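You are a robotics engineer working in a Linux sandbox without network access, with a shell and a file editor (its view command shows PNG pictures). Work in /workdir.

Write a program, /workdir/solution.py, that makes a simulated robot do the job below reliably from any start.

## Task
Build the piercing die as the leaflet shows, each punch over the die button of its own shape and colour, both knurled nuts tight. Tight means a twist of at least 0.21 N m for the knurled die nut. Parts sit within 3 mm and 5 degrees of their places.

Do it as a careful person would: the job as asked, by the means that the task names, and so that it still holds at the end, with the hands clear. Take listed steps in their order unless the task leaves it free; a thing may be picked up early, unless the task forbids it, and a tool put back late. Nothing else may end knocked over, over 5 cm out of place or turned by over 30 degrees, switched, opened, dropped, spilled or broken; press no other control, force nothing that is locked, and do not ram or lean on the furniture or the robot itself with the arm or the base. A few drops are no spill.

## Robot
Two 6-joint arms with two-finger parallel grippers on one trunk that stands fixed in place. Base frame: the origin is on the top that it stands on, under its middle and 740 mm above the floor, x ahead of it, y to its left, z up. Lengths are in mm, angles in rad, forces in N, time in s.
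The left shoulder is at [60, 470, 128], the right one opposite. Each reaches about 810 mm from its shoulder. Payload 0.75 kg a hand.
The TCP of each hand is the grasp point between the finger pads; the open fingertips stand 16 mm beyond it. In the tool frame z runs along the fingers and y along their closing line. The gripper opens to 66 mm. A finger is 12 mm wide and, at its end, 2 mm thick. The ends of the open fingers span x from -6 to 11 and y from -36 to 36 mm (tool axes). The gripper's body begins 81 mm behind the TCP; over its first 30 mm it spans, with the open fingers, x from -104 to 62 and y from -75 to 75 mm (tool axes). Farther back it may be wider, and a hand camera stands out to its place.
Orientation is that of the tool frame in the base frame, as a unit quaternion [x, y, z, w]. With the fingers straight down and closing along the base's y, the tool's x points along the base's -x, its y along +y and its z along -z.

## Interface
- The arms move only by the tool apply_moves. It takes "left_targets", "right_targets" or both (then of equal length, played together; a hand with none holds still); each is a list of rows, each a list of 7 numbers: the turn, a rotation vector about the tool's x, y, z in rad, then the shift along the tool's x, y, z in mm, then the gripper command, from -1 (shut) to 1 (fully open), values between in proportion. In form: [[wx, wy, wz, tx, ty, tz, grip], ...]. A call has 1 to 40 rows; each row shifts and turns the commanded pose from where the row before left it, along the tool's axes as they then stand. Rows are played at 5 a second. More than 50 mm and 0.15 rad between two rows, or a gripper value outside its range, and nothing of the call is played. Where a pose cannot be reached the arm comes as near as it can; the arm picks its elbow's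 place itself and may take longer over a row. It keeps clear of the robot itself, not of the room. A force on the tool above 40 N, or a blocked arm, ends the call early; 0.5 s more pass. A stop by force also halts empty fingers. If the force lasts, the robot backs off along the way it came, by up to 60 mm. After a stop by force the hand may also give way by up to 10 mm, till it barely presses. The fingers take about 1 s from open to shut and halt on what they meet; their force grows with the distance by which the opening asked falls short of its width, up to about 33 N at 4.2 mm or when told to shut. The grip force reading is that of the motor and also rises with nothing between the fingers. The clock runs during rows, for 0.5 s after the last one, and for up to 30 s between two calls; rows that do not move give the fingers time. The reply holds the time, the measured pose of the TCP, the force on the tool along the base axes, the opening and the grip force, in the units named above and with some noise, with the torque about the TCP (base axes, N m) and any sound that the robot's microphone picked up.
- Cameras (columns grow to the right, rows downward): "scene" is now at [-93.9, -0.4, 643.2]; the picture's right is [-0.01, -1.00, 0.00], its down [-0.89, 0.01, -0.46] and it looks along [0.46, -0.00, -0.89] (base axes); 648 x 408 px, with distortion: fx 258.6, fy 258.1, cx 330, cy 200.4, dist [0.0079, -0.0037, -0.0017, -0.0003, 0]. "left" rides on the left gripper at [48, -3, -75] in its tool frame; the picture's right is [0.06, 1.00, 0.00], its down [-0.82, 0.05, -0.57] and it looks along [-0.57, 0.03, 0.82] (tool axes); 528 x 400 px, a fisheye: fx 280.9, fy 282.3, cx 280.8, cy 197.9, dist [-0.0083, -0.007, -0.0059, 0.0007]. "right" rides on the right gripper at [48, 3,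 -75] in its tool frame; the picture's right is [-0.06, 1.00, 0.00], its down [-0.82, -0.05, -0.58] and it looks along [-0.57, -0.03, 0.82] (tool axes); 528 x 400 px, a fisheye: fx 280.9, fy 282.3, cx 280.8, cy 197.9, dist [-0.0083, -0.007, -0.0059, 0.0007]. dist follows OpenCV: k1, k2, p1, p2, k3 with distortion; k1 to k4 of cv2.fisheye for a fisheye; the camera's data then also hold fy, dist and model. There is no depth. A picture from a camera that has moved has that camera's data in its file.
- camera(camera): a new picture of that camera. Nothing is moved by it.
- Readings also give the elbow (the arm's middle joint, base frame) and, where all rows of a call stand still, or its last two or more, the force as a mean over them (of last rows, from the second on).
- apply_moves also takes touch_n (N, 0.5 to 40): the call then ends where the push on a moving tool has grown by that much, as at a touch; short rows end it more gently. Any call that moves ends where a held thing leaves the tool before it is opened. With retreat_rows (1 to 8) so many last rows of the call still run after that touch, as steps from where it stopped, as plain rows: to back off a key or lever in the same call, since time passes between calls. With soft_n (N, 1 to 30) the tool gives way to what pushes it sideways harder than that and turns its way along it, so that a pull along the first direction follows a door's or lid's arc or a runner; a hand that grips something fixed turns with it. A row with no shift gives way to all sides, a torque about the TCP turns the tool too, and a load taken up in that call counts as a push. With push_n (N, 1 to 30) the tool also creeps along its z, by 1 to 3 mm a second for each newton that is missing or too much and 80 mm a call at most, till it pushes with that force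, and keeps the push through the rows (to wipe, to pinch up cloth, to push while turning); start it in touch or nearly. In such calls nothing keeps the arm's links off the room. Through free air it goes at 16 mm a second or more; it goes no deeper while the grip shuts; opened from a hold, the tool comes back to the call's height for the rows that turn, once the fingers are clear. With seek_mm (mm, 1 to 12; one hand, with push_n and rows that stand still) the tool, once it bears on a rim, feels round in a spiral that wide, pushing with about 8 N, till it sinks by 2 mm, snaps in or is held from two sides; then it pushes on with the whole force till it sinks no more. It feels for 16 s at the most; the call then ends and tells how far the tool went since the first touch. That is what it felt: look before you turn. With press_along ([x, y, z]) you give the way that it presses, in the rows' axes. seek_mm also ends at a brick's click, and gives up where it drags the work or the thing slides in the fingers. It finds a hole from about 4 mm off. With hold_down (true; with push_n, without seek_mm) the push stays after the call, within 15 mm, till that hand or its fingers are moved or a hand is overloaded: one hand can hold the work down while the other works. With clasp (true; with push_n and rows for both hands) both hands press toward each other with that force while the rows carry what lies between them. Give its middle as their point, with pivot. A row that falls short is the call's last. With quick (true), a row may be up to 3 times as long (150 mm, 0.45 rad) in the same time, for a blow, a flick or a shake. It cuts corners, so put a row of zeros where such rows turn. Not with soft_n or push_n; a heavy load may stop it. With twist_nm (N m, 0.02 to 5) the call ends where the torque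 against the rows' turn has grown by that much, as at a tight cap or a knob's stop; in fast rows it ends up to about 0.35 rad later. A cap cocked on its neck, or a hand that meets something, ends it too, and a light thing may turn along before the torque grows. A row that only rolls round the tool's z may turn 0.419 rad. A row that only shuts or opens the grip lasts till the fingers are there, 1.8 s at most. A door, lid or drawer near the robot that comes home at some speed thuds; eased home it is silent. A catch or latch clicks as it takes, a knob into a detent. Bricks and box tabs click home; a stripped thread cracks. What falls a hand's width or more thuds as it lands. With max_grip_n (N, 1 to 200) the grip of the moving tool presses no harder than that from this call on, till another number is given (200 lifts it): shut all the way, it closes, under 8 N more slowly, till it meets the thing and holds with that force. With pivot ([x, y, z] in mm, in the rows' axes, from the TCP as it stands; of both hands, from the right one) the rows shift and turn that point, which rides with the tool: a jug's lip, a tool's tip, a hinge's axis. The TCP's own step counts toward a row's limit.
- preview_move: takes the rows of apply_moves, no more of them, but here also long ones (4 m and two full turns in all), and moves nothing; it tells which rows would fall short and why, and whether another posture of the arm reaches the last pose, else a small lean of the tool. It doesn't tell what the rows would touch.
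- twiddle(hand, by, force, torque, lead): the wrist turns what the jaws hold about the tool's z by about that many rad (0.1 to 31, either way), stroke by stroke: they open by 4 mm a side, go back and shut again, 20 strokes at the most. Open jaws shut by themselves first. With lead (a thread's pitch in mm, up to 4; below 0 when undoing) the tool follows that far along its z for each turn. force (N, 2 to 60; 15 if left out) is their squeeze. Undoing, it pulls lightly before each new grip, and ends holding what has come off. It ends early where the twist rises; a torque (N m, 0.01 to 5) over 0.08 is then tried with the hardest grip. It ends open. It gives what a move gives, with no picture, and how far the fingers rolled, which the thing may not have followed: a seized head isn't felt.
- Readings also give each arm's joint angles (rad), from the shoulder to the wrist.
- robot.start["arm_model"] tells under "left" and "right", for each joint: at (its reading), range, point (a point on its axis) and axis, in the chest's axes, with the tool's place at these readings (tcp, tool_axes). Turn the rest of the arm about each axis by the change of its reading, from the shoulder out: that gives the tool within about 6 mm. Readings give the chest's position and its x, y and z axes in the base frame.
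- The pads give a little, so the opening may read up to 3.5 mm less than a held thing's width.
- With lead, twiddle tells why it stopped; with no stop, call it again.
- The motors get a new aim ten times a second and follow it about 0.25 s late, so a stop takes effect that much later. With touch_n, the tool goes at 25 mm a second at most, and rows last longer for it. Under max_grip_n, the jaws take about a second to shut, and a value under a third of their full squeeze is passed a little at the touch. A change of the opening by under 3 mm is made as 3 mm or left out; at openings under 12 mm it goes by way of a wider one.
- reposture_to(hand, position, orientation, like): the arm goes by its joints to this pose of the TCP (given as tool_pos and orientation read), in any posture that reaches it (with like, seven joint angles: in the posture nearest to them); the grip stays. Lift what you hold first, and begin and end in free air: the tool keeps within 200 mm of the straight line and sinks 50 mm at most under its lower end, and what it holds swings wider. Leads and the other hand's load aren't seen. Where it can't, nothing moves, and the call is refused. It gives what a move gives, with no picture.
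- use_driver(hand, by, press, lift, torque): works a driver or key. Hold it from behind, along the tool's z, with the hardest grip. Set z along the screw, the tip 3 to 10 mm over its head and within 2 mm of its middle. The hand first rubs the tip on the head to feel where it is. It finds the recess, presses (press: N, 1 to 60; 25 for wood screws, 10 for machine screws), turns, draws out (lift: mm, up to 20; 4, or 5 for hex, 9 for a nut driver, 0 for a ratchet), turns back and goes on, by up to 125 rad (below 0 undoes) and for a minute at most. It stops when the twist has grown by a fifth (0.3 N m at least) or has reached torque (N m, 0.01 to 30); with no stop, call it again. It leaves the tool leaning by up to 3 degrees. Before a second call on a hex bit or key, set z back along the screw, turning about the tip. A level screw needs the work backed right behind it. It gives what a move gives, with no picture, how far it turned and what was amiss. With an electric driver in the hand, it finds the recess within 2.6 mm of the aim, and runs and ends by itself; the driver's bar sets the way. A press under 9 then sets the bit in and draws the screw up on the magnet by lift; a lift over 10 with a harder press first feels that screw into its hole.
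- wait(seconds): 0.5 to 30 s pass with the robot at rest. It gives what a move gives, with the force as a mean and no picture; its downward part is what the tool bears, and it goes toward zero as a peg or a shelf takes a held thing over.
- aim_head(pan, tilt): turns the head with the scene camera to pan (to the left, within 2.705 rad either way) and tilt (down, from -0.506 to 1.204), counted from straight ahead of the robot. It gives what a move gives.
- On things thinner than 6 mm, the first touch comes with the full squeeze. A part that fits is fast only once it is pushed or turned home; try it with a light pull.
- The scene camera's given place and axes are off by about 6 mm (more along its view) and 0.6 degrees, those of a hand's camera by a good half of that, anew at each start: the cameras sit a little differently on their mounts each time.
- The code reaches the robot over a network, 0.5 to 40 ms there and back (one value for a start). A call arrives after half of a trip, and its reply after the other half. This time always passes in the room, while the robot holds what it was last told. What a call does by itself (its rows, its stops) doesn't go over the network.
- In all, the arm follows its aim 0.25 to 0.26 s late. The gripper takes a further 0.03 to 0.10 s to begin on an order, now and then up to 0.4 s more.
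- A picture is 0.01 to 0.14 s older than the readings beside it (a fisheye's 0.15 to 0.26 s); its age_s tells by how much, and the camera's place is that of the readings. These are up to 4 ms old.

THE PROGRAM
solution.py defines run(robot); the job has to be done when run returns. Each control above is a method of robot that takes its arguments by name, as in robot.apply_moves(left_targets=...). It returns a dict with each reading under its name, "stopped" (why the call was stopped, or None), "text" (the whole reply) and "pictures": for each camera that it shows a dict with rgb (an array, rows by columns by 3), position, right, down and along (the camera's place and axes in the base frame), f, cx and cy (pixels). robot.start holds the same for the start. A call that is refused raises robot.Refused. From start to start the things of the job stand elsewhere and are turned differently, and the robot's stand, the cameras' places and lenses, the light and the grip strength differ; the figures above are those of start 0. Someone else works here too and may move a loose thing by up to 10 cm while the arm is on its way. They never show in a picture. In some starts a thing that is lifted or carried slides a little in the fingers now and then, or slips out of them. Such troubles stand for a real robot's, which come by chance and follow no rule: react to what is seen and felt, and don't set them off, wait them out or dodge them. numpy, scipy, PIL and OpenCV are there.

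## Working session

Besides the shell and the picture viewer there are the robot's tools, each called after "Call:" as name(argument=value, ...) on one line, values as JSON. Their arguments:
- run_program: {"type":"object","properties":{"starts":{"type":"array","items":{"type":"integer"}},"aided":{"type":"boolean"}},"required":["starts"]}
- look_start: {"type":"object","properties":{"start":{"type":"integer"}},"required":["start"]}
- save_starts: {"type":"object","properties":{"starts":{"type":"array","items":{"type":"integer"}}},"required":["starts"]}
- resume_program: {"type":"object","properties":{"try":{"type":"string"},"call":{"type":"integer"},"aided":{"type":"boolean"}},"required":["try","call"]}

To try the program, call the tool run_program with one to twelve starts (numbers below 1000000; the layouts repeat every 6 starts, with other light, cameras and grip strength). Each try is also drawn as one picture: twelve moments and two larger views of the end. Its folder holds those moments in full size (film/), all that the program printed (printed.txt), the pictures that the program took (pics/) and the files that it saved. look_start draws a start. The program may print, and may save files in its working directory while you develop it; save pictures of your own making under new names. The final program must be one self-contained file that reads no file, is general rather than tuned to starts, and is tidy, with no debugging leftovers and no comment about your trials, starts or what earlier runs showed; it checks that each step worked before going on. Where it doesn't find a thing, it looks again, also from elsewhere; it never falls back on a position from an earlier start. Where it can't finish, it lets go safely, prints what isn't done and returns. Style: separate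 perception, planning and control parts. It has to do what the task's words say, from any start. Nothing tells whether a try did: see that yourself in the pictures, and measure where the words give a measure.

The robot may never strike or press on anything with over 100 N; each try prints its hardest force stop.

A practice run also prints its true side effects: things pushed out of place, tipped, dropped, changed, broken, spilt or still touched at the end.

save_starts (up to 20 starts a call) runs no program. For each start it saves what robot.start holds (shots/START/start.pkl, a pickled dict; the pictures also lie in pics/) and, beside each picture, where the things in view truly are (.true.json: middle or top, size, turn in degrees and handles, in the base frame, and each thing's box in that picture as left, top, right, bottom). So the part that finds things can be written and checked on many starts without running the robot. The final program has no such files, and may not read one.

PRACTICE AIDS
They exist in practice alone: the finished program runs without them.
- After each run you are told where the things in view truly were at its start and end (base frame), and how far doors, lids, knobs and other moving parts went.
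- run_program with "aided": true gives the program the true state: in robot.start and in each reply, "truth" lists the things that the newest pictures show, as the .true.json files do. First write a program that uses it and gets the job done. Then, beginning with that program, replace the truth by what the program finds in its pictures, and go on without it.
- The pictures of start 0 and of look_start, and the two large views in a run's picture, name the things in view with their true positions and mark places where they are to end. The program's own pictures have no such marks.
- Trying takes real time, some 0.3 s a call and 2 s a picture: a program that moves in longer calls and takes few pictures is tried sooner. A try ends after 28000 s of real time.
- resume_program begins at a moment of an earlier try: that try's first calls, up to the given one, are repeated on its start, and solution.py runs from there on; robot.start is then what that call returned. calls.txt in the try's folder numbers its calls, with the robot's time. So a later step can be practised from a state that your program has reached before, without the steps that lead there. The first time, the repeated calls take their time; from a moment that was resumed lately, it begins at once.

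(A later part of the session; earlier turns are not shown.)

```bash
cd /workdir && cat src/20_perception.py src/25_survey.py
```

```text
# =============================================================== perception

Body = namedtuple('Body', 'shape pose')
Fit = namedtuple('Fit', 'pose quality count information scores')
Seen = namedtuple('Seen', 'points pixels normals lengths labels')
ORIENTATIONS = 8


def blocked(bodies, eye, points):
    """Which points lie behind or inside one of the bodies, seen from eye."""
    hidden = np.zeros(len(points), bool)
    for shape, pose in bodies:
        back = invert(pose)
        start = carry(back, eye)
        rays = carry(back, points) - start
        lengths = (rays ** 2).sum(1)
        for solid in shape.solids:
            towards = solid.centre - start
            reach = np.clip(rays @ towards / lengths, 0, 1)
            near = np.flatnonzero(((rays * reach[:, None] - towards) ** 2).sum(1) < solid.radius ** 2)
            if len(near):
                speed = rays[near] @ solid.normals.T
                speed[np.abs(speed) < 1e-9] = 1e-9
                meets = (solid.offsets - 0.2 - solid.normals @ start) / speed
                enter = np.where(speed < 0, meets, 0).max(1)
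                leave = np.where(speed > 0, meets, 1).min(1)
                hidden[near] |= np.maximum(enter, 0) < np.minimum(leave, 1)
    return hidden


def gain(brightness):
    """How much more a step counts in the dark."""
    return ((np.maximum(brightness, 0) + 4) / 104) ** -0.4


class View:
    """One picture, the place that it was taken from, and what of the robot stands in the way."""

    def __init__(self, picture, pose=None, screens=()):
        self.picture = picture
        self.image = picture['rgb'].astype(np.float32)
        self.pose = self.stated_pose(picture) if pose is None else pose
        self.screens = list(screens)
        self._ridges = {}

    @staticmethod
    def stated_pose(picture):
        axes = np.array([picture['right'], picture['down'], picture['along']]).T
        return frame(nearest_rotation(axes), picture['position'])

    def project(self, points):
        x, y, z = np.moveaxis(carry(invert(self.pose), points), -1, 0)
        picture = self.picture
        k = picture.get('dist', np.zeros(5))
        if picture.get('model') == 'fisheye':
            radius = np.hypot(x, y) + 1e-9
            angle = np.minimum(np.arctan2(radius, z), 1.5)
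            a2 = angle * angle
            scale = angle * (1 + a2 * (k[0] + a2 * (k[1] + a2 * (k[2] + a2 * k[3])))) / radius
            u, v = x * scale, y * scale
        else:
            x, y = (np.clip(side / np.maximum(z, 1e-3), -2.5, 2.5) for side in (x, y))
            r2 = x * x + y * y
            scale = 1 + r2 * (k[0] + r2 * (k[1] + r2 * k[4]))
            u = x * scale + 2 * k[2] * x * y + k[3] * (r2 + 2 * x * x)
            v = y * scale + k[2] * (r2 + 2 * y * y) + 2 * k[3] * x * y
        return np.stack([picture['f'] * u + picture['cx'],
                         picture.get('fy', picture['f']) * v + picture['cy']], -1)

    def covers(self, pixels, margin=4):
        rows, columns = self.image.shape[:2]
        inside = ((pixels > margin) & (pixels < (columns - 1 - margin, rows - 1 - margin))).all(-1)
        if self.picture.get('model') == 'fisheye':
            off_centre = pixels - (self.picture['cx'], self.picture['cy'])
            inside &= np.linalg.norm(off_centre, axis=-1) < 0.98 * self.picture['f'] - margin
        return inside

    def shows(self, points, others=()):
        return self.covers(self.project(points)) & ~blocked([*self.screens, *others], self.pose[:3, 3], points)

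    def colours(self, pixels):
        grid = np.atleast_2d(pixels[..., 0]).astype(np.float32), np.atleast_2d(pixels[..., 1]).astype(np.float32)
        values = cv2.remap(self.image, *grid, cv2.INTER_CUBIC, borderMode=cv2.BORDER_REPLICATE)
        return values.reshape(*pixels.shape[:-1], 3)

    def edges_of(self, shape, pose, others=()):
        """The edges of a shape that this view would show if it stood at pose."""
        edges = shape.edges(carry(invert(pose), self.pose[:3, 3]))
        points = carry(pose, edges.points)
        pixels = self.project(points)
        along = self.project(carry(pose, edges.points + 0.1 * edges.tangents)) - pixels
        length = np.linalg.norm(along, axis=1)
        normals = np.c_[-along[:, 1], along[:, 0]] / (length[:, None] + 1e-9)
        apart = ((self.project(points + np.outer(edges.rises, pose[:3, 2])) - pixels) * normals).sum(1)
        keep = np.flatnonzero(self.covers(pixels) & (length > 0.015) & ((edges.rises == 0) | (np.abs(apart) > 3)))
        keep = keep[~blocked([Body(shape, pose), *self.screens, *others], self.pose[:3, 3], points[keep])]
        return Seen(points[keep], pixels[keep], normals[keep], length[keep], edges.labels[keep])

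    def nearest_edges(self, pixels, normals, reach):
        """Offset and strength of the likeliest brightness step along each normal."""
        steps = np.arange(-reach - 2, reach + 2.01, 0.5)
        line = pixels[:, None] + steps[None, :, None] * normals[:, None]
        sideways = (normals[:, ::-1] * (1, -1))[:, None]
        profile = sum(self.colours(line + side * sideways) for side in (-1, 0, 1)) / 3
        slope = np.linalg.norm(gaussian_filter1d(profile, 1.0, axis=1, order=1), axis=2) * 2
        peaks = np.zeros(slope.shape, bool)
        peaks[:, 1:-1] = (slope[:, 1:-1] > slope[:, :-2]) & (slope[:, 1:-1] >= slope[:, 2:])
        strength = slope * gain(gaussian_filter1d(profile.mean(2), 3.0, axis=1))
        peaks &= (strength > 4) & (np.abs(steps) <= reach)
        merit = np.where(peaks, np.sqrt(strength) * np.exp(-0.5 * (steps / (0.7 * reach)) ** 2), 0)
        rows, best = np.arange(len(pixels)), np.clip(merit.argmax(1), 1, len(steps) - 2)
        before, peak, after = (slope[rows, best + k] for k in (-1, 0, 1))
        bend = np.minimum(before - 2 * peak + after, -1e-6)
        found = merit.max(1) > 0
        return (np.where(found, steps[best] + 0.25 * (before - after) / bend, 0),
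                np.where(found, strength[rows, best], 0))

    def ridges(self, slack):
        """Per direction, how clearly an edge runs within slack pixels of each pixel."""
        if slack not in self._ridges:
            smooth = cv2.GaussianBlur(self.image, (0, 0), 0.9)
            gx, gy = cv2.Sobel(smooth, -1, 1, 0) / 8, cv2.Sobel(smooth, -1, 0, 1) / 8
            xx, yy, xy = (gx * gx).sum(2), (gy * gy).sum(2), (gx * gy).sum(2)
            size = np.sqrt(xx + yy) + 1e-6
            clarity = size ** 2 / (size ** 2 + (6 / gain(smooth.mean(2))) ** 2)
            disc = cv2.getStructuringElement(cv2.MORPH_ELLIPSE, (2 * slack + 1, 2 * slack + 1))
            maps = []
            for angle in np.arange(ORIENTATIONS) * np.pi / ORIENTATIONS:
                c, s = float(np.cos(angle)), float(np.sin(angle))
                share = (xx * c * c + 2 * xy * c * s + yy * s * s) / size ** 2
                maps.append(cv2.GaussianBlur(cv2.dilate(clarity * share ** 4, disc), (0, 0), 0.5 + 0.4 * slack))
            maps = np.array(maps)
            self._ridges[slack] = maps - 0.5 * maps.mean(0)
        return self._ridges[slack]


def pixel_motion(view, seen, pivot):
    """How far each seen edge moves along its normal per unit of twist about pivot."""
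    steps = np.r_[[0.01] * 3, [1e-4] * 3]
    return np.array([((view.project(carry(about(pivot, twist), seen.points)) - seen.pixels) * seen.normals).sum(1)
                     for twist in np.diag(steps)]).T / steps


def align(view, shape, start, expected, pivot, covariance, others=(), reaches=(4, 3, 2, 2, 1.5)):
    """Pull a shape from start onto the picture's edges, held by a Gaussian belief round expected."""
    stiffness = np.linalg.inv(covariance)
    pose = start
    for reach in reaches:
        seen = view.edges_of(shape, pose, others)
        if len(seen.points) < 8:
            return Fit(pose, 0.0, 0, np.zeros((6, 6)), {})
        offsets, strengths = view.nearest_edges(seen.pixels, seen.normals, reach)
        motion = pixel_motion(view, seen, pivot)
        strayed = to_twist(invert(pivot) @ pose @ invert(expected) @ pivot)
        step = np.zeros(6)
        for round_ in range(6):
            misses = offsets - motion @ step
            scale = reach * (0.5 if round_ < 2 else 0.28)
            weights = strengths / (strengths + 15) / (1 + (misses / scale) ** 2)
            information = (motion.T * weights) @ motion
            step = np.linalg.solve(information + stiffness, (motion.T * weights) @ offsets - stiffness @ strayed)
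        pose = about(pivot, step) @ pose
    blur = np.hypot(0.8, shape.roughness * view.picture['f'] / distance(view.pose, pose))
    scores = strengths ** 2 / (strengths ** 2 + 50) * np.exp(-0.5 * ((offsets - motion @ step) / blur) ** 2)
    by_label = {str(label): scores[seen.labels == label] for label in np.unique(seen.labels)}
    burnt_out = (view.colours(seen.pixels).min(1) > 240) & (scores < 0.2)
    quality = np.average(scores, weights=seen.lengths * np.where(burnt_out, 0.5, 1))
    return Fit(pose, float(quality), len(scores), information, by_label)


def sweep(view, shape, expected, pivot, covariance, others=(), keep=3):
    """Try the shape all over the believed range; returns the best few poses and the grid's slack."""
    seen = view.edges_of(shape, expected, others)
    if len(seen.points) < 8:
        return [expected], 1
    seen = Seen(*(column[::max(1, len(seen.points) // 110)] for column in seen))
    motion = pixel_motion(view, seen, pivot)
    root = np.linalg.cholesky(covariance)
    power, modes = np.linalg.eigh(root.T @ motion.T @ motion @ root / len(motion))
    sizes, modes = np.sqrt(np.maximum(power[-3:], 0)), (root @ modes)[:, -3:]
    pitch = 1.3
    while np.prod(2 * np.round(3 * sizes / pitch) + 1) > 5000:
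        pitch *= 1.2
    counts = np.round(3 * sizes / pitch).astype(int)
    grid = np.stack(np.meshgrid(*(np.arange(-n, n + 1) for n in counts), indexing='ij'), -1).reshape(-1, 3)
    deviations = grid * pitch / np.maximum(sizes, 1e-6)
    twists = deviations @ modes.T
    local = carry(invert(pivot), seen.points)[None]
    swing = np.cross(twists[:, None, 3:], local)
    moved = local + twists[:, None, :3] + swing + 0.5 * np.cross(twists[:, None, 3:], swing)
    pixels = view.project(carry(pivot, moved))
    slack = int(round(0.7 * pitch))
    maps = view.ridges(slack)
    bins = np.round(np.arctan2(seen.normals[:, 1], seen.normals[:, 0]) / np.pi * ORIENTATIONS).astype(int)
    at = np.clip(np.round(pixels).astype(int), 0, (maps.shape[2] - 1, maps.shape[1] - 1))
    scores = ((maps[bins % ORIENTATIONS, at[..., 1], at[..., 0]] * view.covers(pixels))
              @ seen.lengths / seen.lengths.sum())
    scores -= 0.003 * (deviations ** 2).sum(1)
    poses, floor = [], 0.7 * scores.max()
    while len(poses) < keep and (not poses or scores.max() > floor):
        best = scores.argmax()
        poses.append(about(pivot, twists[best]) @ expected)
        scores[np.abs(grid - grid[best]).max(1) <= 2] = -9
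    return poses, slack


def locate(view, shape, expected, covariance, others=(), pivot=None):
    """Find a shape near an expected pose.  The covariance is taken in pivot's axes, else the shape's own."""
    pivot = expected if pivot is None else pivot
    starts, slack = sweep(view, shape, expected, pivot, covariance, others)
    reaches = (*np.arange(2 + 2 * slack, 4, -2), 4, 3, 2, 2, 1.5)
    fits = [align(view, shape, start, expected, pivot, covariance, others, reaches) for start in starts]
    return max(fits, key=lambda fit: fit.quality)


def simplest(fits, margin=0.09):
    """The first of some fits that none of the others beats clearly."""
    return next(fit for fit in fits if fit.quality > max(fit.quality for fit in fits) - margin)


def label_score(fit, *labels):
    scores = [fit.scores[label] for label in labels if label in fit.scores]
    return float(np.concatenate(scores).mean()) if scores else 0.0


def find_mount(pictures, stated):
    """The camera's pose in the fingers' frame, from pictures (with their gaps) of the fingers."""
    mount, covariance = stated, spread(4, 5, 0, 0)
    for picture, gap in pictures * 2:
        whole, outlines = finger_shape(round(gap, 1)), Shape()
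        outlines.pieces = whole.pieces
        fit = locate(View(picture, mount), outlines, np.eye(4), covariance)
        if fit.quality > 0.4:
            posterior = np.linalg.inv(np.linalg.inv(covariance) + fit.information)
            mount, covariance = invert(fit.pose) @ mount, posterior + spread(0.1, 0.1, 0, 0)
    return mount


# A tint is a stretch in (log red/green, log blue/green), both counted from the table's colour.
TINTS = {'table': ((0.02, 0.01), (-0.3, -0.1)), 'grey': ((0.11, 0.11), (0.2, 0.16)),
         'cream': ((0.16, 0.03), (0.25, -0.05)), 'red': ((0.6, 0.03), (1.5, 0.0)),
         'bronze': ((0.45, -0.19), (0.8, -0.42)), 'yellow': ((0.14, -0.16), (0.36, -0.6)),
         'blue': ((-0.04, 0.19), (-0.22, 0.65))}
CELL = 2.5
GRID = np.stack(np.meshgrid(np.arange(-220, 520, CELL), np.arange(-620, 620, CELL), [0.0], indexing='ij'), -1)[:, :, 0]
BETWEEN_ARMS = np.abs(GRID[..., 1]) < 470
IN_FRONT = BETWEEN_ARMS & (GRID[..., 0] > -110)
WORKTOP = IN_FRONT & (GRID[..., 0] < 440)


def cells(points):
    """Row and column of GRID under each point."""
    return (np.asarray(points)[..., :2] - GRID[0, 0, :2]) / CELL


def paint(canvas, corners, value):
    """Fill the convex outline round some (column, row) points."""
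    outline = cv2.convexHull(np.round(np.clip(corners, -2000, 2000) * 16).astype(np.int32))
    cv2.fillConvexPoly(canvas, outline, float(value), shift=4)


def disc(radius):
    return cv2.getStructuringElement(cv2.MORPH_ELLIPSE, (2 * int(radius) + 1,) * 2)


def silhouette(view, bodies):
    mask = np.zeros(view.image.shape[:2], np.float32)
    eye = invert(view.pose)
    for shape, pose in bodies:
        for solid in shape.solids:
            corners = carry(pose, solid.corners)
            corners = corners[carry(eye, corners)[:, 2] > 5]
            if len(corners) > 2:
                paint(mask, view.project(corners), 1)
    return mask


@lru_cache(maxsize=1)
def tint_shares(view):
    """For each tint, how much each pixel looks like it."""
    levels = np.log(cv2.GaussianBlur(view.image, (0, 0), 0.7) + 10)
    features = np.dstack([levels[..., 0] - levels[..., 1], levels[..., 2] - levels[..., 1], levels.mean(2)])
    greenish = (features[..., 0] + features[..., 1] < -0.06) & (features[..., 2] > 4.0)
    table = GRID[WORKTOP][::23]
    at = np.round(view.project(table[view.shows(table)])).astype(int)
    at = at[greenish[at[:, 1], at[:, 0]]]
    features -= np.median(features[at[:, 1], at[:, 0]], 0) if len(at) > 20 else (-0.15, -0.11, 4.9)
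    gaps = []
    for pale, deep in np.array(list(TINTS.values()), np.float32):
        offset, run = features[..., :2] - pale, deep - pale
        gaps.append(((offset - np.clip(offset @ run / (run @ run), 0, 1)[..., None] * run) ** 2).sum(2))
    odds = np.exp((np.min(gaps, 0) - gaps) / (2 * 0.045 ** 2))
    shares = dict(zip(TINTS, odds / odds.sum(0)))

    # Sheen bleaches the table: grow it into whatever differs only gradually from it.
    bare = np.float32(shares['table'] ** 4)
    for _ in range(6):
        around = (cv2.GaussianBlur(features * bare[..., None], (0, 0), 7)
                  / (cv2.GaussianBlur(bare, (0, 0), 7)[..., None] + 1e-6))
        alike = np.exp(-0.5 * (((features - around) / np.float32((0.045, 0.045, 0.13))) ** 2).sum(2) ** 2)
        bare = np.float32(np.maximum(shares['table'] ** 4, alike))
    glare = np.clip((view.image.min(2) - 225) / 20, 0, 1)
    thing = np.maximum((1 - shares['table']) * (1 - alike), glare)
    brighter = np.clip((features - around)[..., 2] / 0.3 + 0.4, 0, 1)
    shares['metal'] = np.maximum(shares['grey'] + shares['cream'], glare)
    shares['light'] = shares['metal'] * np.clip(brighter + 0.4, 0, 1)
    shares['dark'] = shares['grey'] * (1 - 0.7 * brighter) * (1 - glare)
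    shares['blue'] = shares['blue'] + 0.2 * shares['grey']
    shares['yellow'] = np.maximum(shares['yellow'] + 0.3 * shares['cream'], 0.5 * glare)
    shares['cream'] = np.maximum(shares['cream'] + 0.3 * shares['grey'], 0.5 * glare)
    return {'thing': thing, **{tint: share * thing for tint, share in shares.items()}}


class Find(namedtuple('Find', 'kind pose merit quality', defaults=(0.0,))):
    @property
    def middle(self):
        return carry(self.pose, self.kind.shape.middle)


class Watch:
    """Tells from the head's pictures where something may have come to lie since the first of them."""

    def __init__(self, view, movable):
        self.view, self.first = view, self._levels(view)
        self.covered = self.suspect = silhouette(view, movable)

    @staticmethod
    def _levels(view):
        return cv2.GaussianBlur(np.log(view.image + 10), (0, 0), 0.8)

    def update(self, view):
        change = self._levels(view) - self.first
        changed = np.linalg.norm(change - np.median(change, (0, 1)), axis=2) > 0.15
        self.suspect = cv2.dilate(np.maximum(np.float32(changed), self.covered), disc(2))

    def denies(self, points, others):
        """Which of these points are in plain view with nothing new at them."""
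        columns, rows = np.float32(self.view.project(points)).T[:, None]
        return self.view.shows(points, others) & (cv2.remap(self.suspect, columns, rows, cv2.INTER_NEAREST)[0] == 0)


class Survey:
    """Finds things on the table, or on top of a support, in one picture: blots of their tint, then their edges."""

    def __init__(self, view, known=(), ground=WORKTOP, support=None):
        self.view = view
        self.shares = dict(tint_shares(view))
        self.known = list(known)
        self.open = np.float32(view.covers(np.indices(view.image.shape[1::-1]).T, 0))
        self._pixels = {}
        self.ground, self.level = ground, 0.0
        if support:
            slab = carry(support.pose, support.kind.shape.solids[0].corners)
            self.ground, self.level = np.zeros(WORKTOP.shape, np.uint8), slab[:, 2].max() + BEVEL
            paint(self.ground, cells(slab)[:, ::-1], 1)
            self.shares['thing'] = self.shares['thing'] * np.maximum(1 - 2 * self.shares[support.kind.tint], 0)
        self.explain([body for body in (*known, *view.screens) if not support or body.pose is not support.pose])

    def explain(self, bodies):
        self.open *= 1 - cv2.dilate(silhouette(self.view, bodies), disc(1))

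    def _flat(self, tint, z):
        if z not in self._pixels:
            self._pixels[z] = self.view.project(GRID + z * UP).astype(np.float32)
        pixels = self._pixels[z]
        return cv2.remap(self.shares[tint] * self.open, pixels, None, cv2.INTER_LINEAR)

    def blots(self, kind, rest, count):
        """The likeliest poses of a kind that lies as in rest, by tint and footprint."""
        corners = carry(rest, kind.shape.corners if kind.falls else kind.shape.solids[0].corners)
        shift_to_middle = shift(*-carry(rest, kind.shape.middle) * (1, 1, 0))
        rest, corners = shift_to_middle @ rest, carry(shift_to_middle, corners)
        heights = [round(z) for z in self.level + np.linspace(0.15, 0.9, 3) * corners[:, 2].max()]
        inside = (np.mean([self._flat(kind.tint, z) + 0.3 * self._flat('thing', z) for z in heights], 0)
                  / 1.3 * self.ground)
        outside = np.min([self._flat('thing', z) for z in heights], 0)
        reach = int(np.hypot(corners[:, 0], corners[:, 1]).max() / CELL) + 5
        period = np.pi / 2 if kind.turns == 4 and tilt(rest) < 0.1 else np.pi
        yaws = [0.0] if kind.turns == 0 and abs(rest[2, 2]) > 0.9 else np.arange(0, period, min(0.27, 4 / reach))
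        best, best_yaw = np.full(GRID.shape[:2], -1.0), np.zeros(GRID.shape[:2])
        for yaw in yaws:
            stamp = np.zeros((2 * reach + 1,) * 2, np.float32)
            paint(stamp, carry(planar(0, 0, yaw), corners)[:, 1::-1] / CELL + reach, 1)
            border = cv2.dilate(stamp, disc(4)) - cv2.dilate(stamp, disc(1))
            score = (cv2.filter2D(inside, -1, stamp / stamp.sum())
                     - 0.8 * cv2.filter2D(outside, -1, border / border.sum()))
            best_yaw[score > best] = yaw
            best = np.maximum(best, score)
        finds = []
        while len(finds) < count and best.max() > 0.15:
            cell = np.unravel_index(best.argmax(), best.shape)
            finds.append(Find(kind, planar(*GRID[cell][:2], best_yaw[cell], self.level) @ rest, float(best[cell])))
            cv2.circle(best, (int(cell[1]), int(cell[0])), max(10, reach // 2), -1, -1)
        return finds

    def candidates(self, kind, rests=(np.eye(4),), count=3):
        """Blots that have been fitted to the edges, the best first."""
        finds, uneven = [], (1.2, 0.04) if self.level else (0, 0)
        for rest in rests:
            for blot in self.blots(kind, rest, count):
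                level = frame(position=carry(blot.pose, kind.shape.middle))
                size = np.ptp(kind.shape.corners, axis=0).max()
                for half_turn in (0, np.pi) if kind.turns == 1 or abs(rest[2, 2]) < 0.9 else (0,):
                    start = about(level, (0, 0, 0, 0, 0, half_turn)) @ blot.pose
                    fit = locate(self.view, kind.shape, start, spread(2.5, *uneven, min(0.15, 5 / size)),
                                 self.known, level)
                    merit = blot.merit * fit.quality * (1 if rest[2, 2] > 0.9 else 0.88)
                    finds.append(Find(kind, fit.pose, merit, fit.quality * (fit.count > 20)))
        return sorted(finds, key=lambda find: -find.merit)

    def stands_out(self, find):
        """Whether something fills a find's outline and ends there, unlike the rim of something larger."""
        inside = silhouette(self.view, [Body(find.kind.shape, find.pose)])
        scale = self.view.picture['f'] / distance(self.view.pose, find.pose)
        border = cv2.dilate(inside, disc(max(3, 8 * scale))) - cv2.dilate(inside, disc(max(1, 2 * scale)))
        filled, crowded, tinted = ((self.shares[tint] * self.open * area).sum() / ((self.open * area).sum() + 1)
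                                   for tint, area in (('thing', inside), ('thing', border), (find.kind.tint, border)))
        return filled > 0.42 and crowded < 0.5 and min(crowded, tinted) < 0.32

    def share_out(self, kinds):
        """One find for each of these kinds that shows, the surest first, no two on one spot."""
        pool = {kind.name: self.candidates(kind, count=5) for kind in kinds}
        finds, wanted = [], [kind.name for kind in kinds]
        for find in sorted((find for finds in pool.values() for find in finds), key=lambda find: -find.merit):
            free = all(distance(find.pose, other.pose) > 18 for other in finds)
            if find.kind.name in wanted and free and find.merit > 0.08:
                finds.append(find)
                wanted.remove(find.kind.name)
        self.explain([Body(find.kind.shape, find.pose) for find in finds])
        return finds

    def bare(self):
        """The cells of GRID that show table or things already explained."""
        return cv2.blur(self._flat('thing', 0), (7, 7)) < 0.4

    def open_ground(self, width):
        """The cells of GRID that are bare, or lie under something of less than that width."""
        return cv2.morphologyEx(np.uint8(self.bare() & IN_FRONT), cv2.MORPH_CLOSE, disc(width / 2 / CELL)) > 0

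    def table_top(self, places):
        """The bare cells among and round these places."""
        among = np.zeros(GRID.shape[:2], np.uint8)
        paint(among, cells([np.zeros(3), *(pose[:3, 3] for pose in places)])[:, ::-1], 1)
        return (cv2.dilate(among, disc(70 / CELL)) > 0) & self.bare()

    def misses(self, kind, pose, others):
        """Whether the place of a thing is in plain view and does not have its tint."""
        place = silhouette(self.view, [Body(kind.shape, pose)]) * (1 - silhouette(self.view, others))
        return place.sum() > 60 and np.average(self.shares[kind.tint], weights=place) < 0.26

    def _top_share(self, kind, pose):
        """How much the place where a standing thing would have its top looks like its tint."""
        top = carry(pose, np.c_[polygon(0.8 * kind.width, 8), np.full(8, kind.shape.height)])
        return cv2.remap(self.shares[kind.tint], np.float32([self.view.project(top)]), None, cv2.INTER_LINEAR).mean()

    def centred(self, rack):
        """The rack's pose, slid along until its sockets are under the punches; its own ends may be hidden."""
        return max((rack @ shift(x) for x in range(-18, 19)), key=lambda pose: sum(
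            max(self._top_share(kind, pose @ socket) for socket in RACK_SOCKETS) for kind in PUNCHES.values()))

    def rack_contents(self, rack, kinds):
        """Which of these kinds stands in which of the rack's sockets."""
        def find_at(kind, place):
            fit = locate(self.view, kind.shape, place, spread(1.5, 0, 0, 0), [Body(RACK.shape, rack)])
            return Find(kind, place, fit.quality * (0.3 + self._top_share(kind, fit.pose)))

        table = [[find_at(kind, rack @ socket) for socket in RACK_SOCKETS] for kind in kinds]
        order = max(permutations(range(len(RACK_SOCKETS)), len(kinds)),
                    key=lambda order: sum(row[k].merit for row, k in zip(table, order)))
        finds = [row[k] for row, k in zip(table, order)]
        self.explain([Body(RACK.shape, rack), *(Body(find.kind.shape, find.pose) for find in finds)])
        return finds
```

```bash
cd /workdir && cat src/35_world.py
```

```text
# ==================================================== what is known of the table

STOCK = [seat.kind for seats in STEPS for seat in seats]
RACKED = [PILLAR, PILLAR, *PUNCHES.values()]
POOR_FIT, GOOD_FIT, SURE_FIT = 0.35, 0.45, 0.5


def kept_level(old, new, point):
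    """The old pose, slid and turned on its support until a point of the thing is in line with the new pose's."""
    start, end = carry(old, point), carry(new, point)
    return planar(*end[:2], heading(new @ invert(old))) @ shift(*-start[:2]) @ old


class Thing:
    """A part, and what is known of its place.  A lost one keeps the pose where it was last known to be."""

    def __init__(self, kind, pose, lost=False):
        self.kind, self.pose, self.lost = kind, pose, lost
        self.seat = self.seen_by = None
        self.shunned = []

    def lose(self, why):
        """Count the thing as lost; returns the setback to raise."""
        self.lost, self.seat, self.seen_by = True, None, None
        return Setback(f'the {self.kind.name} {why}')

    @property
    def body(self):
        return Body(self.kind.shape, self.pose)

    @property
    def middle(self):
        return carry(self.pose, self.kind.shape.middle)

    @property
    def upright(self):
        return tilt(self.pose) < 0.3


class World:
    """The die, the rack and the parts.  The die, as the head first saw it, is the reference for all."""

    def __init__(self, shoulders):
        self.robot = Body(robot_shape(shoulders), np.eye(4))
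        self.die = self.rack = None
        self.things = []
        self.tightenings = list(TIGHTENINGS)
        self.ground, self.table_top, self.watch = IN_FRONT, None, None
        self.pin_scores = np.zeros(2)

    def bodies(self, *without):
        fixed = [self.robot, Body(BASE.shape, self.die), Body(RACK.shape, self.rack)] if self.things else [self.robot]
        return fixed + [thing.body for thing in self.things if thing not in without and not thing.lost]

    def near(self, pose, *without):
        return [body for body in self.bodies(*without)[1:] if distance(body.pose, pose) < 190]

    def vacant(self, seats):
        return [seat for seat in seats if not any(thing.seat is seat for thing in self.things)]

    def loose(self, kind):
        return [thing for thing in self.things if thing.kind is kind and not thing.seat]

    def undone(self):
        unfitted = [f'fitting the {seat.kind.name}' for seats in STEPS for seat in self.vacant(seats)]
        return unfitted + ['tightening the nuts'] * bool(self.tightenings)

    def has_entered(self, thing, seat):
        """Whether a thing is so far into a seat that it need not be taken up again."""
        x, y, z = (thing.pose - self.die @ seat.place)[:3, 3]
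        return thing.upright and np.hypot(x, y) < 4 and z < seat.release + 3

    def berth(self, thing):
        """The free socket of the rack or seat of the die that a thing is in or over, in the base frame; or None."""
        berths = [seat._replace(place=self.die @ seat.place) for seats in STEPS for seat in self.vacant(seats)]
        berths += [Seat(kind, self.rack @ socket, RACK.shape.height - socket[2, 3], doubt=4)
                   for kind, socket in product(RACKED, RACK_SOCKETS)
                   if all(distance(body.pose, self.rack @ socket) > 14 for body in self.bodies(thing)[3:])]
        return next((berth for berth in berths if berth.kind is thing.kind and thing.upright
                     and np.linalg.norm((berth.place - thing.pose)[:2, 3]) < 14), None)

    def depth_of(self, thing):
        """How far a thing has to be drawn straight up before it is free."""
        berth = self.berth(thing)
        return max(0.0, berth.place[2, 3] + berth.entry - thing.pose[2, 3]) if berth else 0.0

    def survey(self, view):
        """Find everything in a picture from the head; a part that does not show counts as lost."""
        survey = Survey(view, [self.robot])
        survey.ground = WORKTOP & survey.open_ground(150)
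        finds = survey.share_out([BASE]) + survey.share_out([RACK, STRIPPER, PLATE, SHOE])
        places = {find.kind.name: find.pose for find in finds if find.quality > GOOD_FIT}
        if BASE.name not in places or RACK.name not in places:
            raise Setback('the die and the rack are not both in view')
        self.die, self.rack = places[BASE.name], survey.centred(places[RACK.name])
        finds += survey.rack_contents(self.rack, RACKED)
        finds += survey.share_out([SPRING, SPRING, NUT, NUT, *BUTTONS.values()])
        self.ground, self.table_top = survey.open_ground(60), survey.table_top([find.pose for find in finds])
        self.things = [Thing(kind, self.die, lost=True) for kind in STOCK]
        for find in finds:
            for thing in [thing for thing in self.things if thing.lost and thing.kind is find.kind][:1]:
                thing.pose, thing.lost = find.pose, False
        self.watch = Watch(view, self.bodies()[3:])

    def recount(self, view):
        """Count those things on the table as lost that the head no longer sees in their places."""
        survey = Survey(view)
        for thing in self.things:
            on_table = not (thing.seat or thing.lost or self.berth(thing))
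            if on_table and survey.misses(thing.kind, thing.pose, self.bodies(thing)):
                trace('RECOUNT', thing.kind.name)  #dev
                thing.lose('has been moved')

    def supports(self, thing):
        """The flat things near a small one that it may have fallen on."""
        slabs = [Thing(BASE, self.die), Thing(RACK, self.rack),
                 *(other for other in self.things if other.kind.long and not other.lost)]
        return [slab for slab in slabs if thing.kind.falls
                and (np.abs(carry(invert(slab.pose), thing.middle)) < slab.kind.shape.bounds[1] + (70, 70, 300)).all()]

    def search(self, view, thing, wary):
        """Where in a view a lost thing might stand or lie, the likeliest first.

        If wary, only places count where the head has seen a change or can't see.
        """
        bodies, finds = self.bodies(), self.search_berth(view, thing)
        for support in [None, *self.supports(thing)]:
            survey = Survey(view, bodies, self.ground, support)
            if wary and np.allclose(view.pose, self.watch.view.pose, atol=1):
                survey.open *= self.watch.suspect
            for find in survey.candidates(thing.kind, [np.eye(4), *thing.kind.falls], 2 if support else 3):
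                core = carry(find.pose, thing.kind.shape.core)
                belief = 1 - (blocked(bodies, 1e5 * UP, core) | wary & self.watch.denies(core, bodies)).mean()
                if belief > 0.55 and survey.stands_out(find):
                    finds.append(find._replace(merit=find.merit * belief * (0.7 if support else 1)))
        finds.sort(key=lambda find: -find.merit)
        trace('search', thing.kind.name, *(f'{f.middle.round()} t{tilt(f.pose) / DEG:.0f} m{f.merit:.2f} q{f.quality:.2f};' for f in finds[:4]))  #dev
        if finds: trace_fit('search ' + thing.kind.name, view, thing.kind.shape, thing.pose, Fit(finds[0].pose, finds[0].quality, 0, 0, 0), self.near(finds[0].pose))  #dev
        return finds

    def search_berth(self, view, thing):
        """A find of a lost thing in the berth that it was last at, as a list of one or none."""
        berth = self.berth(thing)
        if not berth:
            return []
        shape, place = thing.kind.shape, planar(*berth.place[:2, 3], heading(thing.pose), berth.place[2, 3])
        heights = [(0, 0.3), *((height, 3) for height in np.arange(4, berth.entry + 8, 8))]
        fit = simplest([locate(view, shape, shift(z=height) @ place, spread(berth.doubt, doubt, 0.02, 0.03),
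                               self.near(place)) for height, doubt in heights])
        trace_fit('berth ' + thing.kind.name, view, thing.kind.shape, place, fit, self.near(place))  #dev
        x, y, z = carry(fit.pose, shape.middle) - carry(place, shape.middle)
        find = Find(thing.kind, shift(x, y, max(0, z)) @ place, 0.6 * fit.quality, fit.quality + SURE_FIT - GOOD_FIT)
        return [find] if fit.quality > GOOD_FIT and fit.count > 20 else []

    def take_find(self, thing, pose):
        """Count a lost thing as found at pose.  How a standing punch is turned hardly shows, so that is kept."""
        if thing.kind.keyed and thing.upright and tilt(pose) < 0.3:
            pose = planar(*pose[:2, 3], heading(thing.pose), pose[2, 3])
        thing.pose, thing.lost = pose, False

    def sight_die(self, arm, picture):
        """Teach an arm where it truly is, from a picture that shows the die."""
        view, tool = arm.view(picture), arm.pose
        others = self.near(self.die)[1:]
        fit = locate(view, BASE.shape, self.die, arm.calibration.doubt(arm.joints, self.die), others)
        trace_fit('die', view, BASE.shape, self.die, fit, others)  #dev
        if fit.quality < GOOD_FIT or fit.count < 40:
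            return None
        arm.calibration.learn(arm.joints, self.die @ invert(fit.pose) @ tool, self.die, fit.information)
        arm.carry_load()
        return fit

    def weigh_pins(self, view):
        """Gather evidence on which of the die's long sides the pins are."""
        for k, die in enumerate((self.die, self.die @ turn(z=np.pi))):
            fit = align(view, BASE.shape, die, die, die, spread(0.3, 0.3, 0.001, 0.001), reaches=(2,))
            self.pin_scores[k] += np.sum(fit.scores.get('pin', 0))

    def orient_die(self):
        trace('pins', self.pin_scores)  #dev
        if self.pin_scores[1] > self.pin_scores[0]:
            self.die, self.pin_scores = self.die @ turn(z=np.pi), self.pin_scores[::-1]

    def examine(self, arm, picture, thing):
        """Find a resting thing near where it is believed to be; returns its pose as the arm reckons it, or None."""
        kind, view, pivot = thing.kind, arm.view(picture), frame(position=thing.middle)
        size = np.ptp(carry(thing.pose, kind.shape.corners), axis=0)[:2].max()
        may_turn = bool(kind.closings) if abs(thing.pose[2, 2]) > 0.9 else True
        spins = [0.0]
        if thing.seen_by == arm.side:
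            doubt = spread(1.5, 0, 0, min(0.04, 2 / size) * may_turn)
        else:
            doubt = spread(5, 0, 0, min(0.12, 8 / size) * may_turn)
            if kind.closings and thing.upright:
                spins = {1: [0.0, np.pi], 4: [0.0, -np.pi / 6, np.pi / 6]}.get(kind.turns, spins)
        covariance, others = doubt + arm.calibration.doubt(arm.joints, pivot), self.near(thing.pose, thing)
        fits = [locate(view, kind.shape, thing.pose @ turn(z=spin), covariance, others, pivot) for spin in spins]
        fit = max(fits, key=lambda fit: fit.quality + label_score(fit, 'pin', 'round', 'cross'))
        trace_fit(kind.name, view, kind.shape, thing.pose, fit, others)  #dev
        if fit.quality < GOOD_FIT:
            return None
        thing.pose, thing.seen_by = kept_level(thing.pose, fit.pose, kind.shape.middle), arm.side
        return fit.pose

    def examine_load(self, arm, picture, fresh=False):
        """Find how the held thing sits in the fingers; returns whether it shows there.

        One picture tells depth poorly, so the simplest account that fits is taken: the thing
        has stayed, or slid straight down, or also swung about the closing line.
        """
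        thing, view, tool = arm.load, arm.view(picture), arm.pose
        kind, others = thing.kind, self.near(thing.pose, thing)
        pads = carry(tool, (TIP_X, 0, TIP_Z - 4))
        pivot = planar(*pads[:2], heading(tool), pads[2])

        def account(around, across, down, swing):
            deviations = np.array([across, 0.5, down, 0.002, swing, 0.008 if kind.closings else 0.001])
            return locate(view, kind.shape, around, np.diag(deviations ** 2), others, pivot)

        fits = [account(thing.pose, 0.8 if fresh else 0.03, 0.01, 0.001),
                account(thing.pose, 0.01, 9 if kind.tall else 3, 0.001)]
        fits.append(account(simplest(fits).pose, 0.15, 3, 0.06))
        # A pillar mirrors what is round it, so it never fits as well as the other parts.
        if simplest(fits).quality < (POOR_FIT if kind is PILLAR else SURE_FIT):
            wide = account(thing.pose, 3, 7, 0.2)
            fits.append(wide._replace(quality=wide.quality - 0.04))
        fit = simplest(fits, 0.14 if fresh else 0.09)
        trace('  load', ['stayed', 'SLID', 'SWUNG', 'WIDE'][[f is fit for f in fits].index(True)], [round(f.quality, 2) for f in fits], (to_twist(invert(pivot) @ fit.pose @ invert(thing.pose) @ pivot) / (1, 1, 1, DEG, DEG, DEG)).round(1))  #dev
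        trace_fit('held ' + kind.name, view, kind.shape, thing.pose, fit, others)  #dev
        if fit.quality > POOR_FIT:
            arm.held = invert(tool) @ fit.pose
            arm.carry_load()
        return fit.quality > POOR_FIT

    def examine_shank(self, arm, picture):
        """Find how a held punch is turned about its axis; its shank shows that against the bright die."""
        thing, view = arm.load, arm.view(picture)
        spins, others = wrap(np.arange(0, 90, 3) * DEG, np.pi / 2), self.near(thing.pose, thing)
        fits = [align(view, thing.kind.shape, pose, pose, pose @ shift(z=45), spread(0.2, 0.3, 0.01, 0.005),
                      others, (2, 1.5)) for pose in (thing.pose @ turn(z=spin) for spin in spins)]
        scores = gaussian_filter1d([label_score(fit, 'shank') for fit in fits], 0.8, mode='wrap')
        trace('  spin', round(spins[scores.argmax()] / DEG), round(scores.max(), 2), round(scores.max() - scores[0], 2))  #dev
        if scores.max() > scores[0] + 0.03 + 0.1 * abs(spins[scores.argmax()]):
            arm.held = arm.held @ turn(z=spins[scores.argmax()])
            arm.carry_load()

    def is_home(self, view, thing):
        """Whether a thing shows at its pose, and not clearly better higher up or askew."""
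        kind, others = thing.kind, self.near(self.die, thing)
        home, free = (locate(view, kind.shape, thing.pose, spread(0.6, up, lean, 0.03 * bool(kind.turns)), others)
                      for up, lean in ((0.3, 0.003), (4, 0.03)))
        trace_fit('seated ' + kind.name, view, kind.shape, thing.pose, home, others)  #dev
        trace_fit('free ' + kind.name, view, kind.shape, thing.pose, free, others)  #dev
        astray = (free.pose - thing.pose)[2, 3] > 3 or tilt(free.pose) > 4 * DEG
        return free.quality > POOR_FIT and (not astray or home.quality > free.quality - 0.12)

    def play(self, view, seat):
        """How far the parts that guide a seat's part lie from their places, as a motion of the seat."""
        leading = PILLAR if seat.kind in (SPRING, PLATE) else PLATE
        guides = [thing for thing in self.things if thing.seat and thing.kind is leading
                  and (seat.kind is not SPRING or distance(thing.seat.place, seat.place) < 40)]
        twists = []
        for guide in guides:
            doubt = spread(0.2, 0.05, 0.008, 0) if leading is PILLAR else spread(0.8, 0.1, 0.001, 0.005)
            place = self.die @ guide.seat.place
            fit = locate(view, leading.shape, place, doubt, self.near(self.die, guide))
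            trace_fit('guide ' + leading.name, view, leading.shape, place, fit, self.near(self.die, guide))  #dev
            found = kept_level(place, fit.pose, (0, 0, leading.shape.height))
            if fit.quality > GOOD_FIT and distance(found, place) < 2.3:
                guide.pose = guide.pose @ from_twist(to_twist(invert(guide.pose) @ found)
                                                     * fit.count / (fit.count + 40))
            twists.append([*(guide.pose - place)[:3, 3], 0, 0,
                           heading(guide.pose @ invert(place)) * (leading is PLATE)])
        return about(frame(position=self.die[:3, 3]), np.mean(twists, 0)) if twists else np.eye(4)
```

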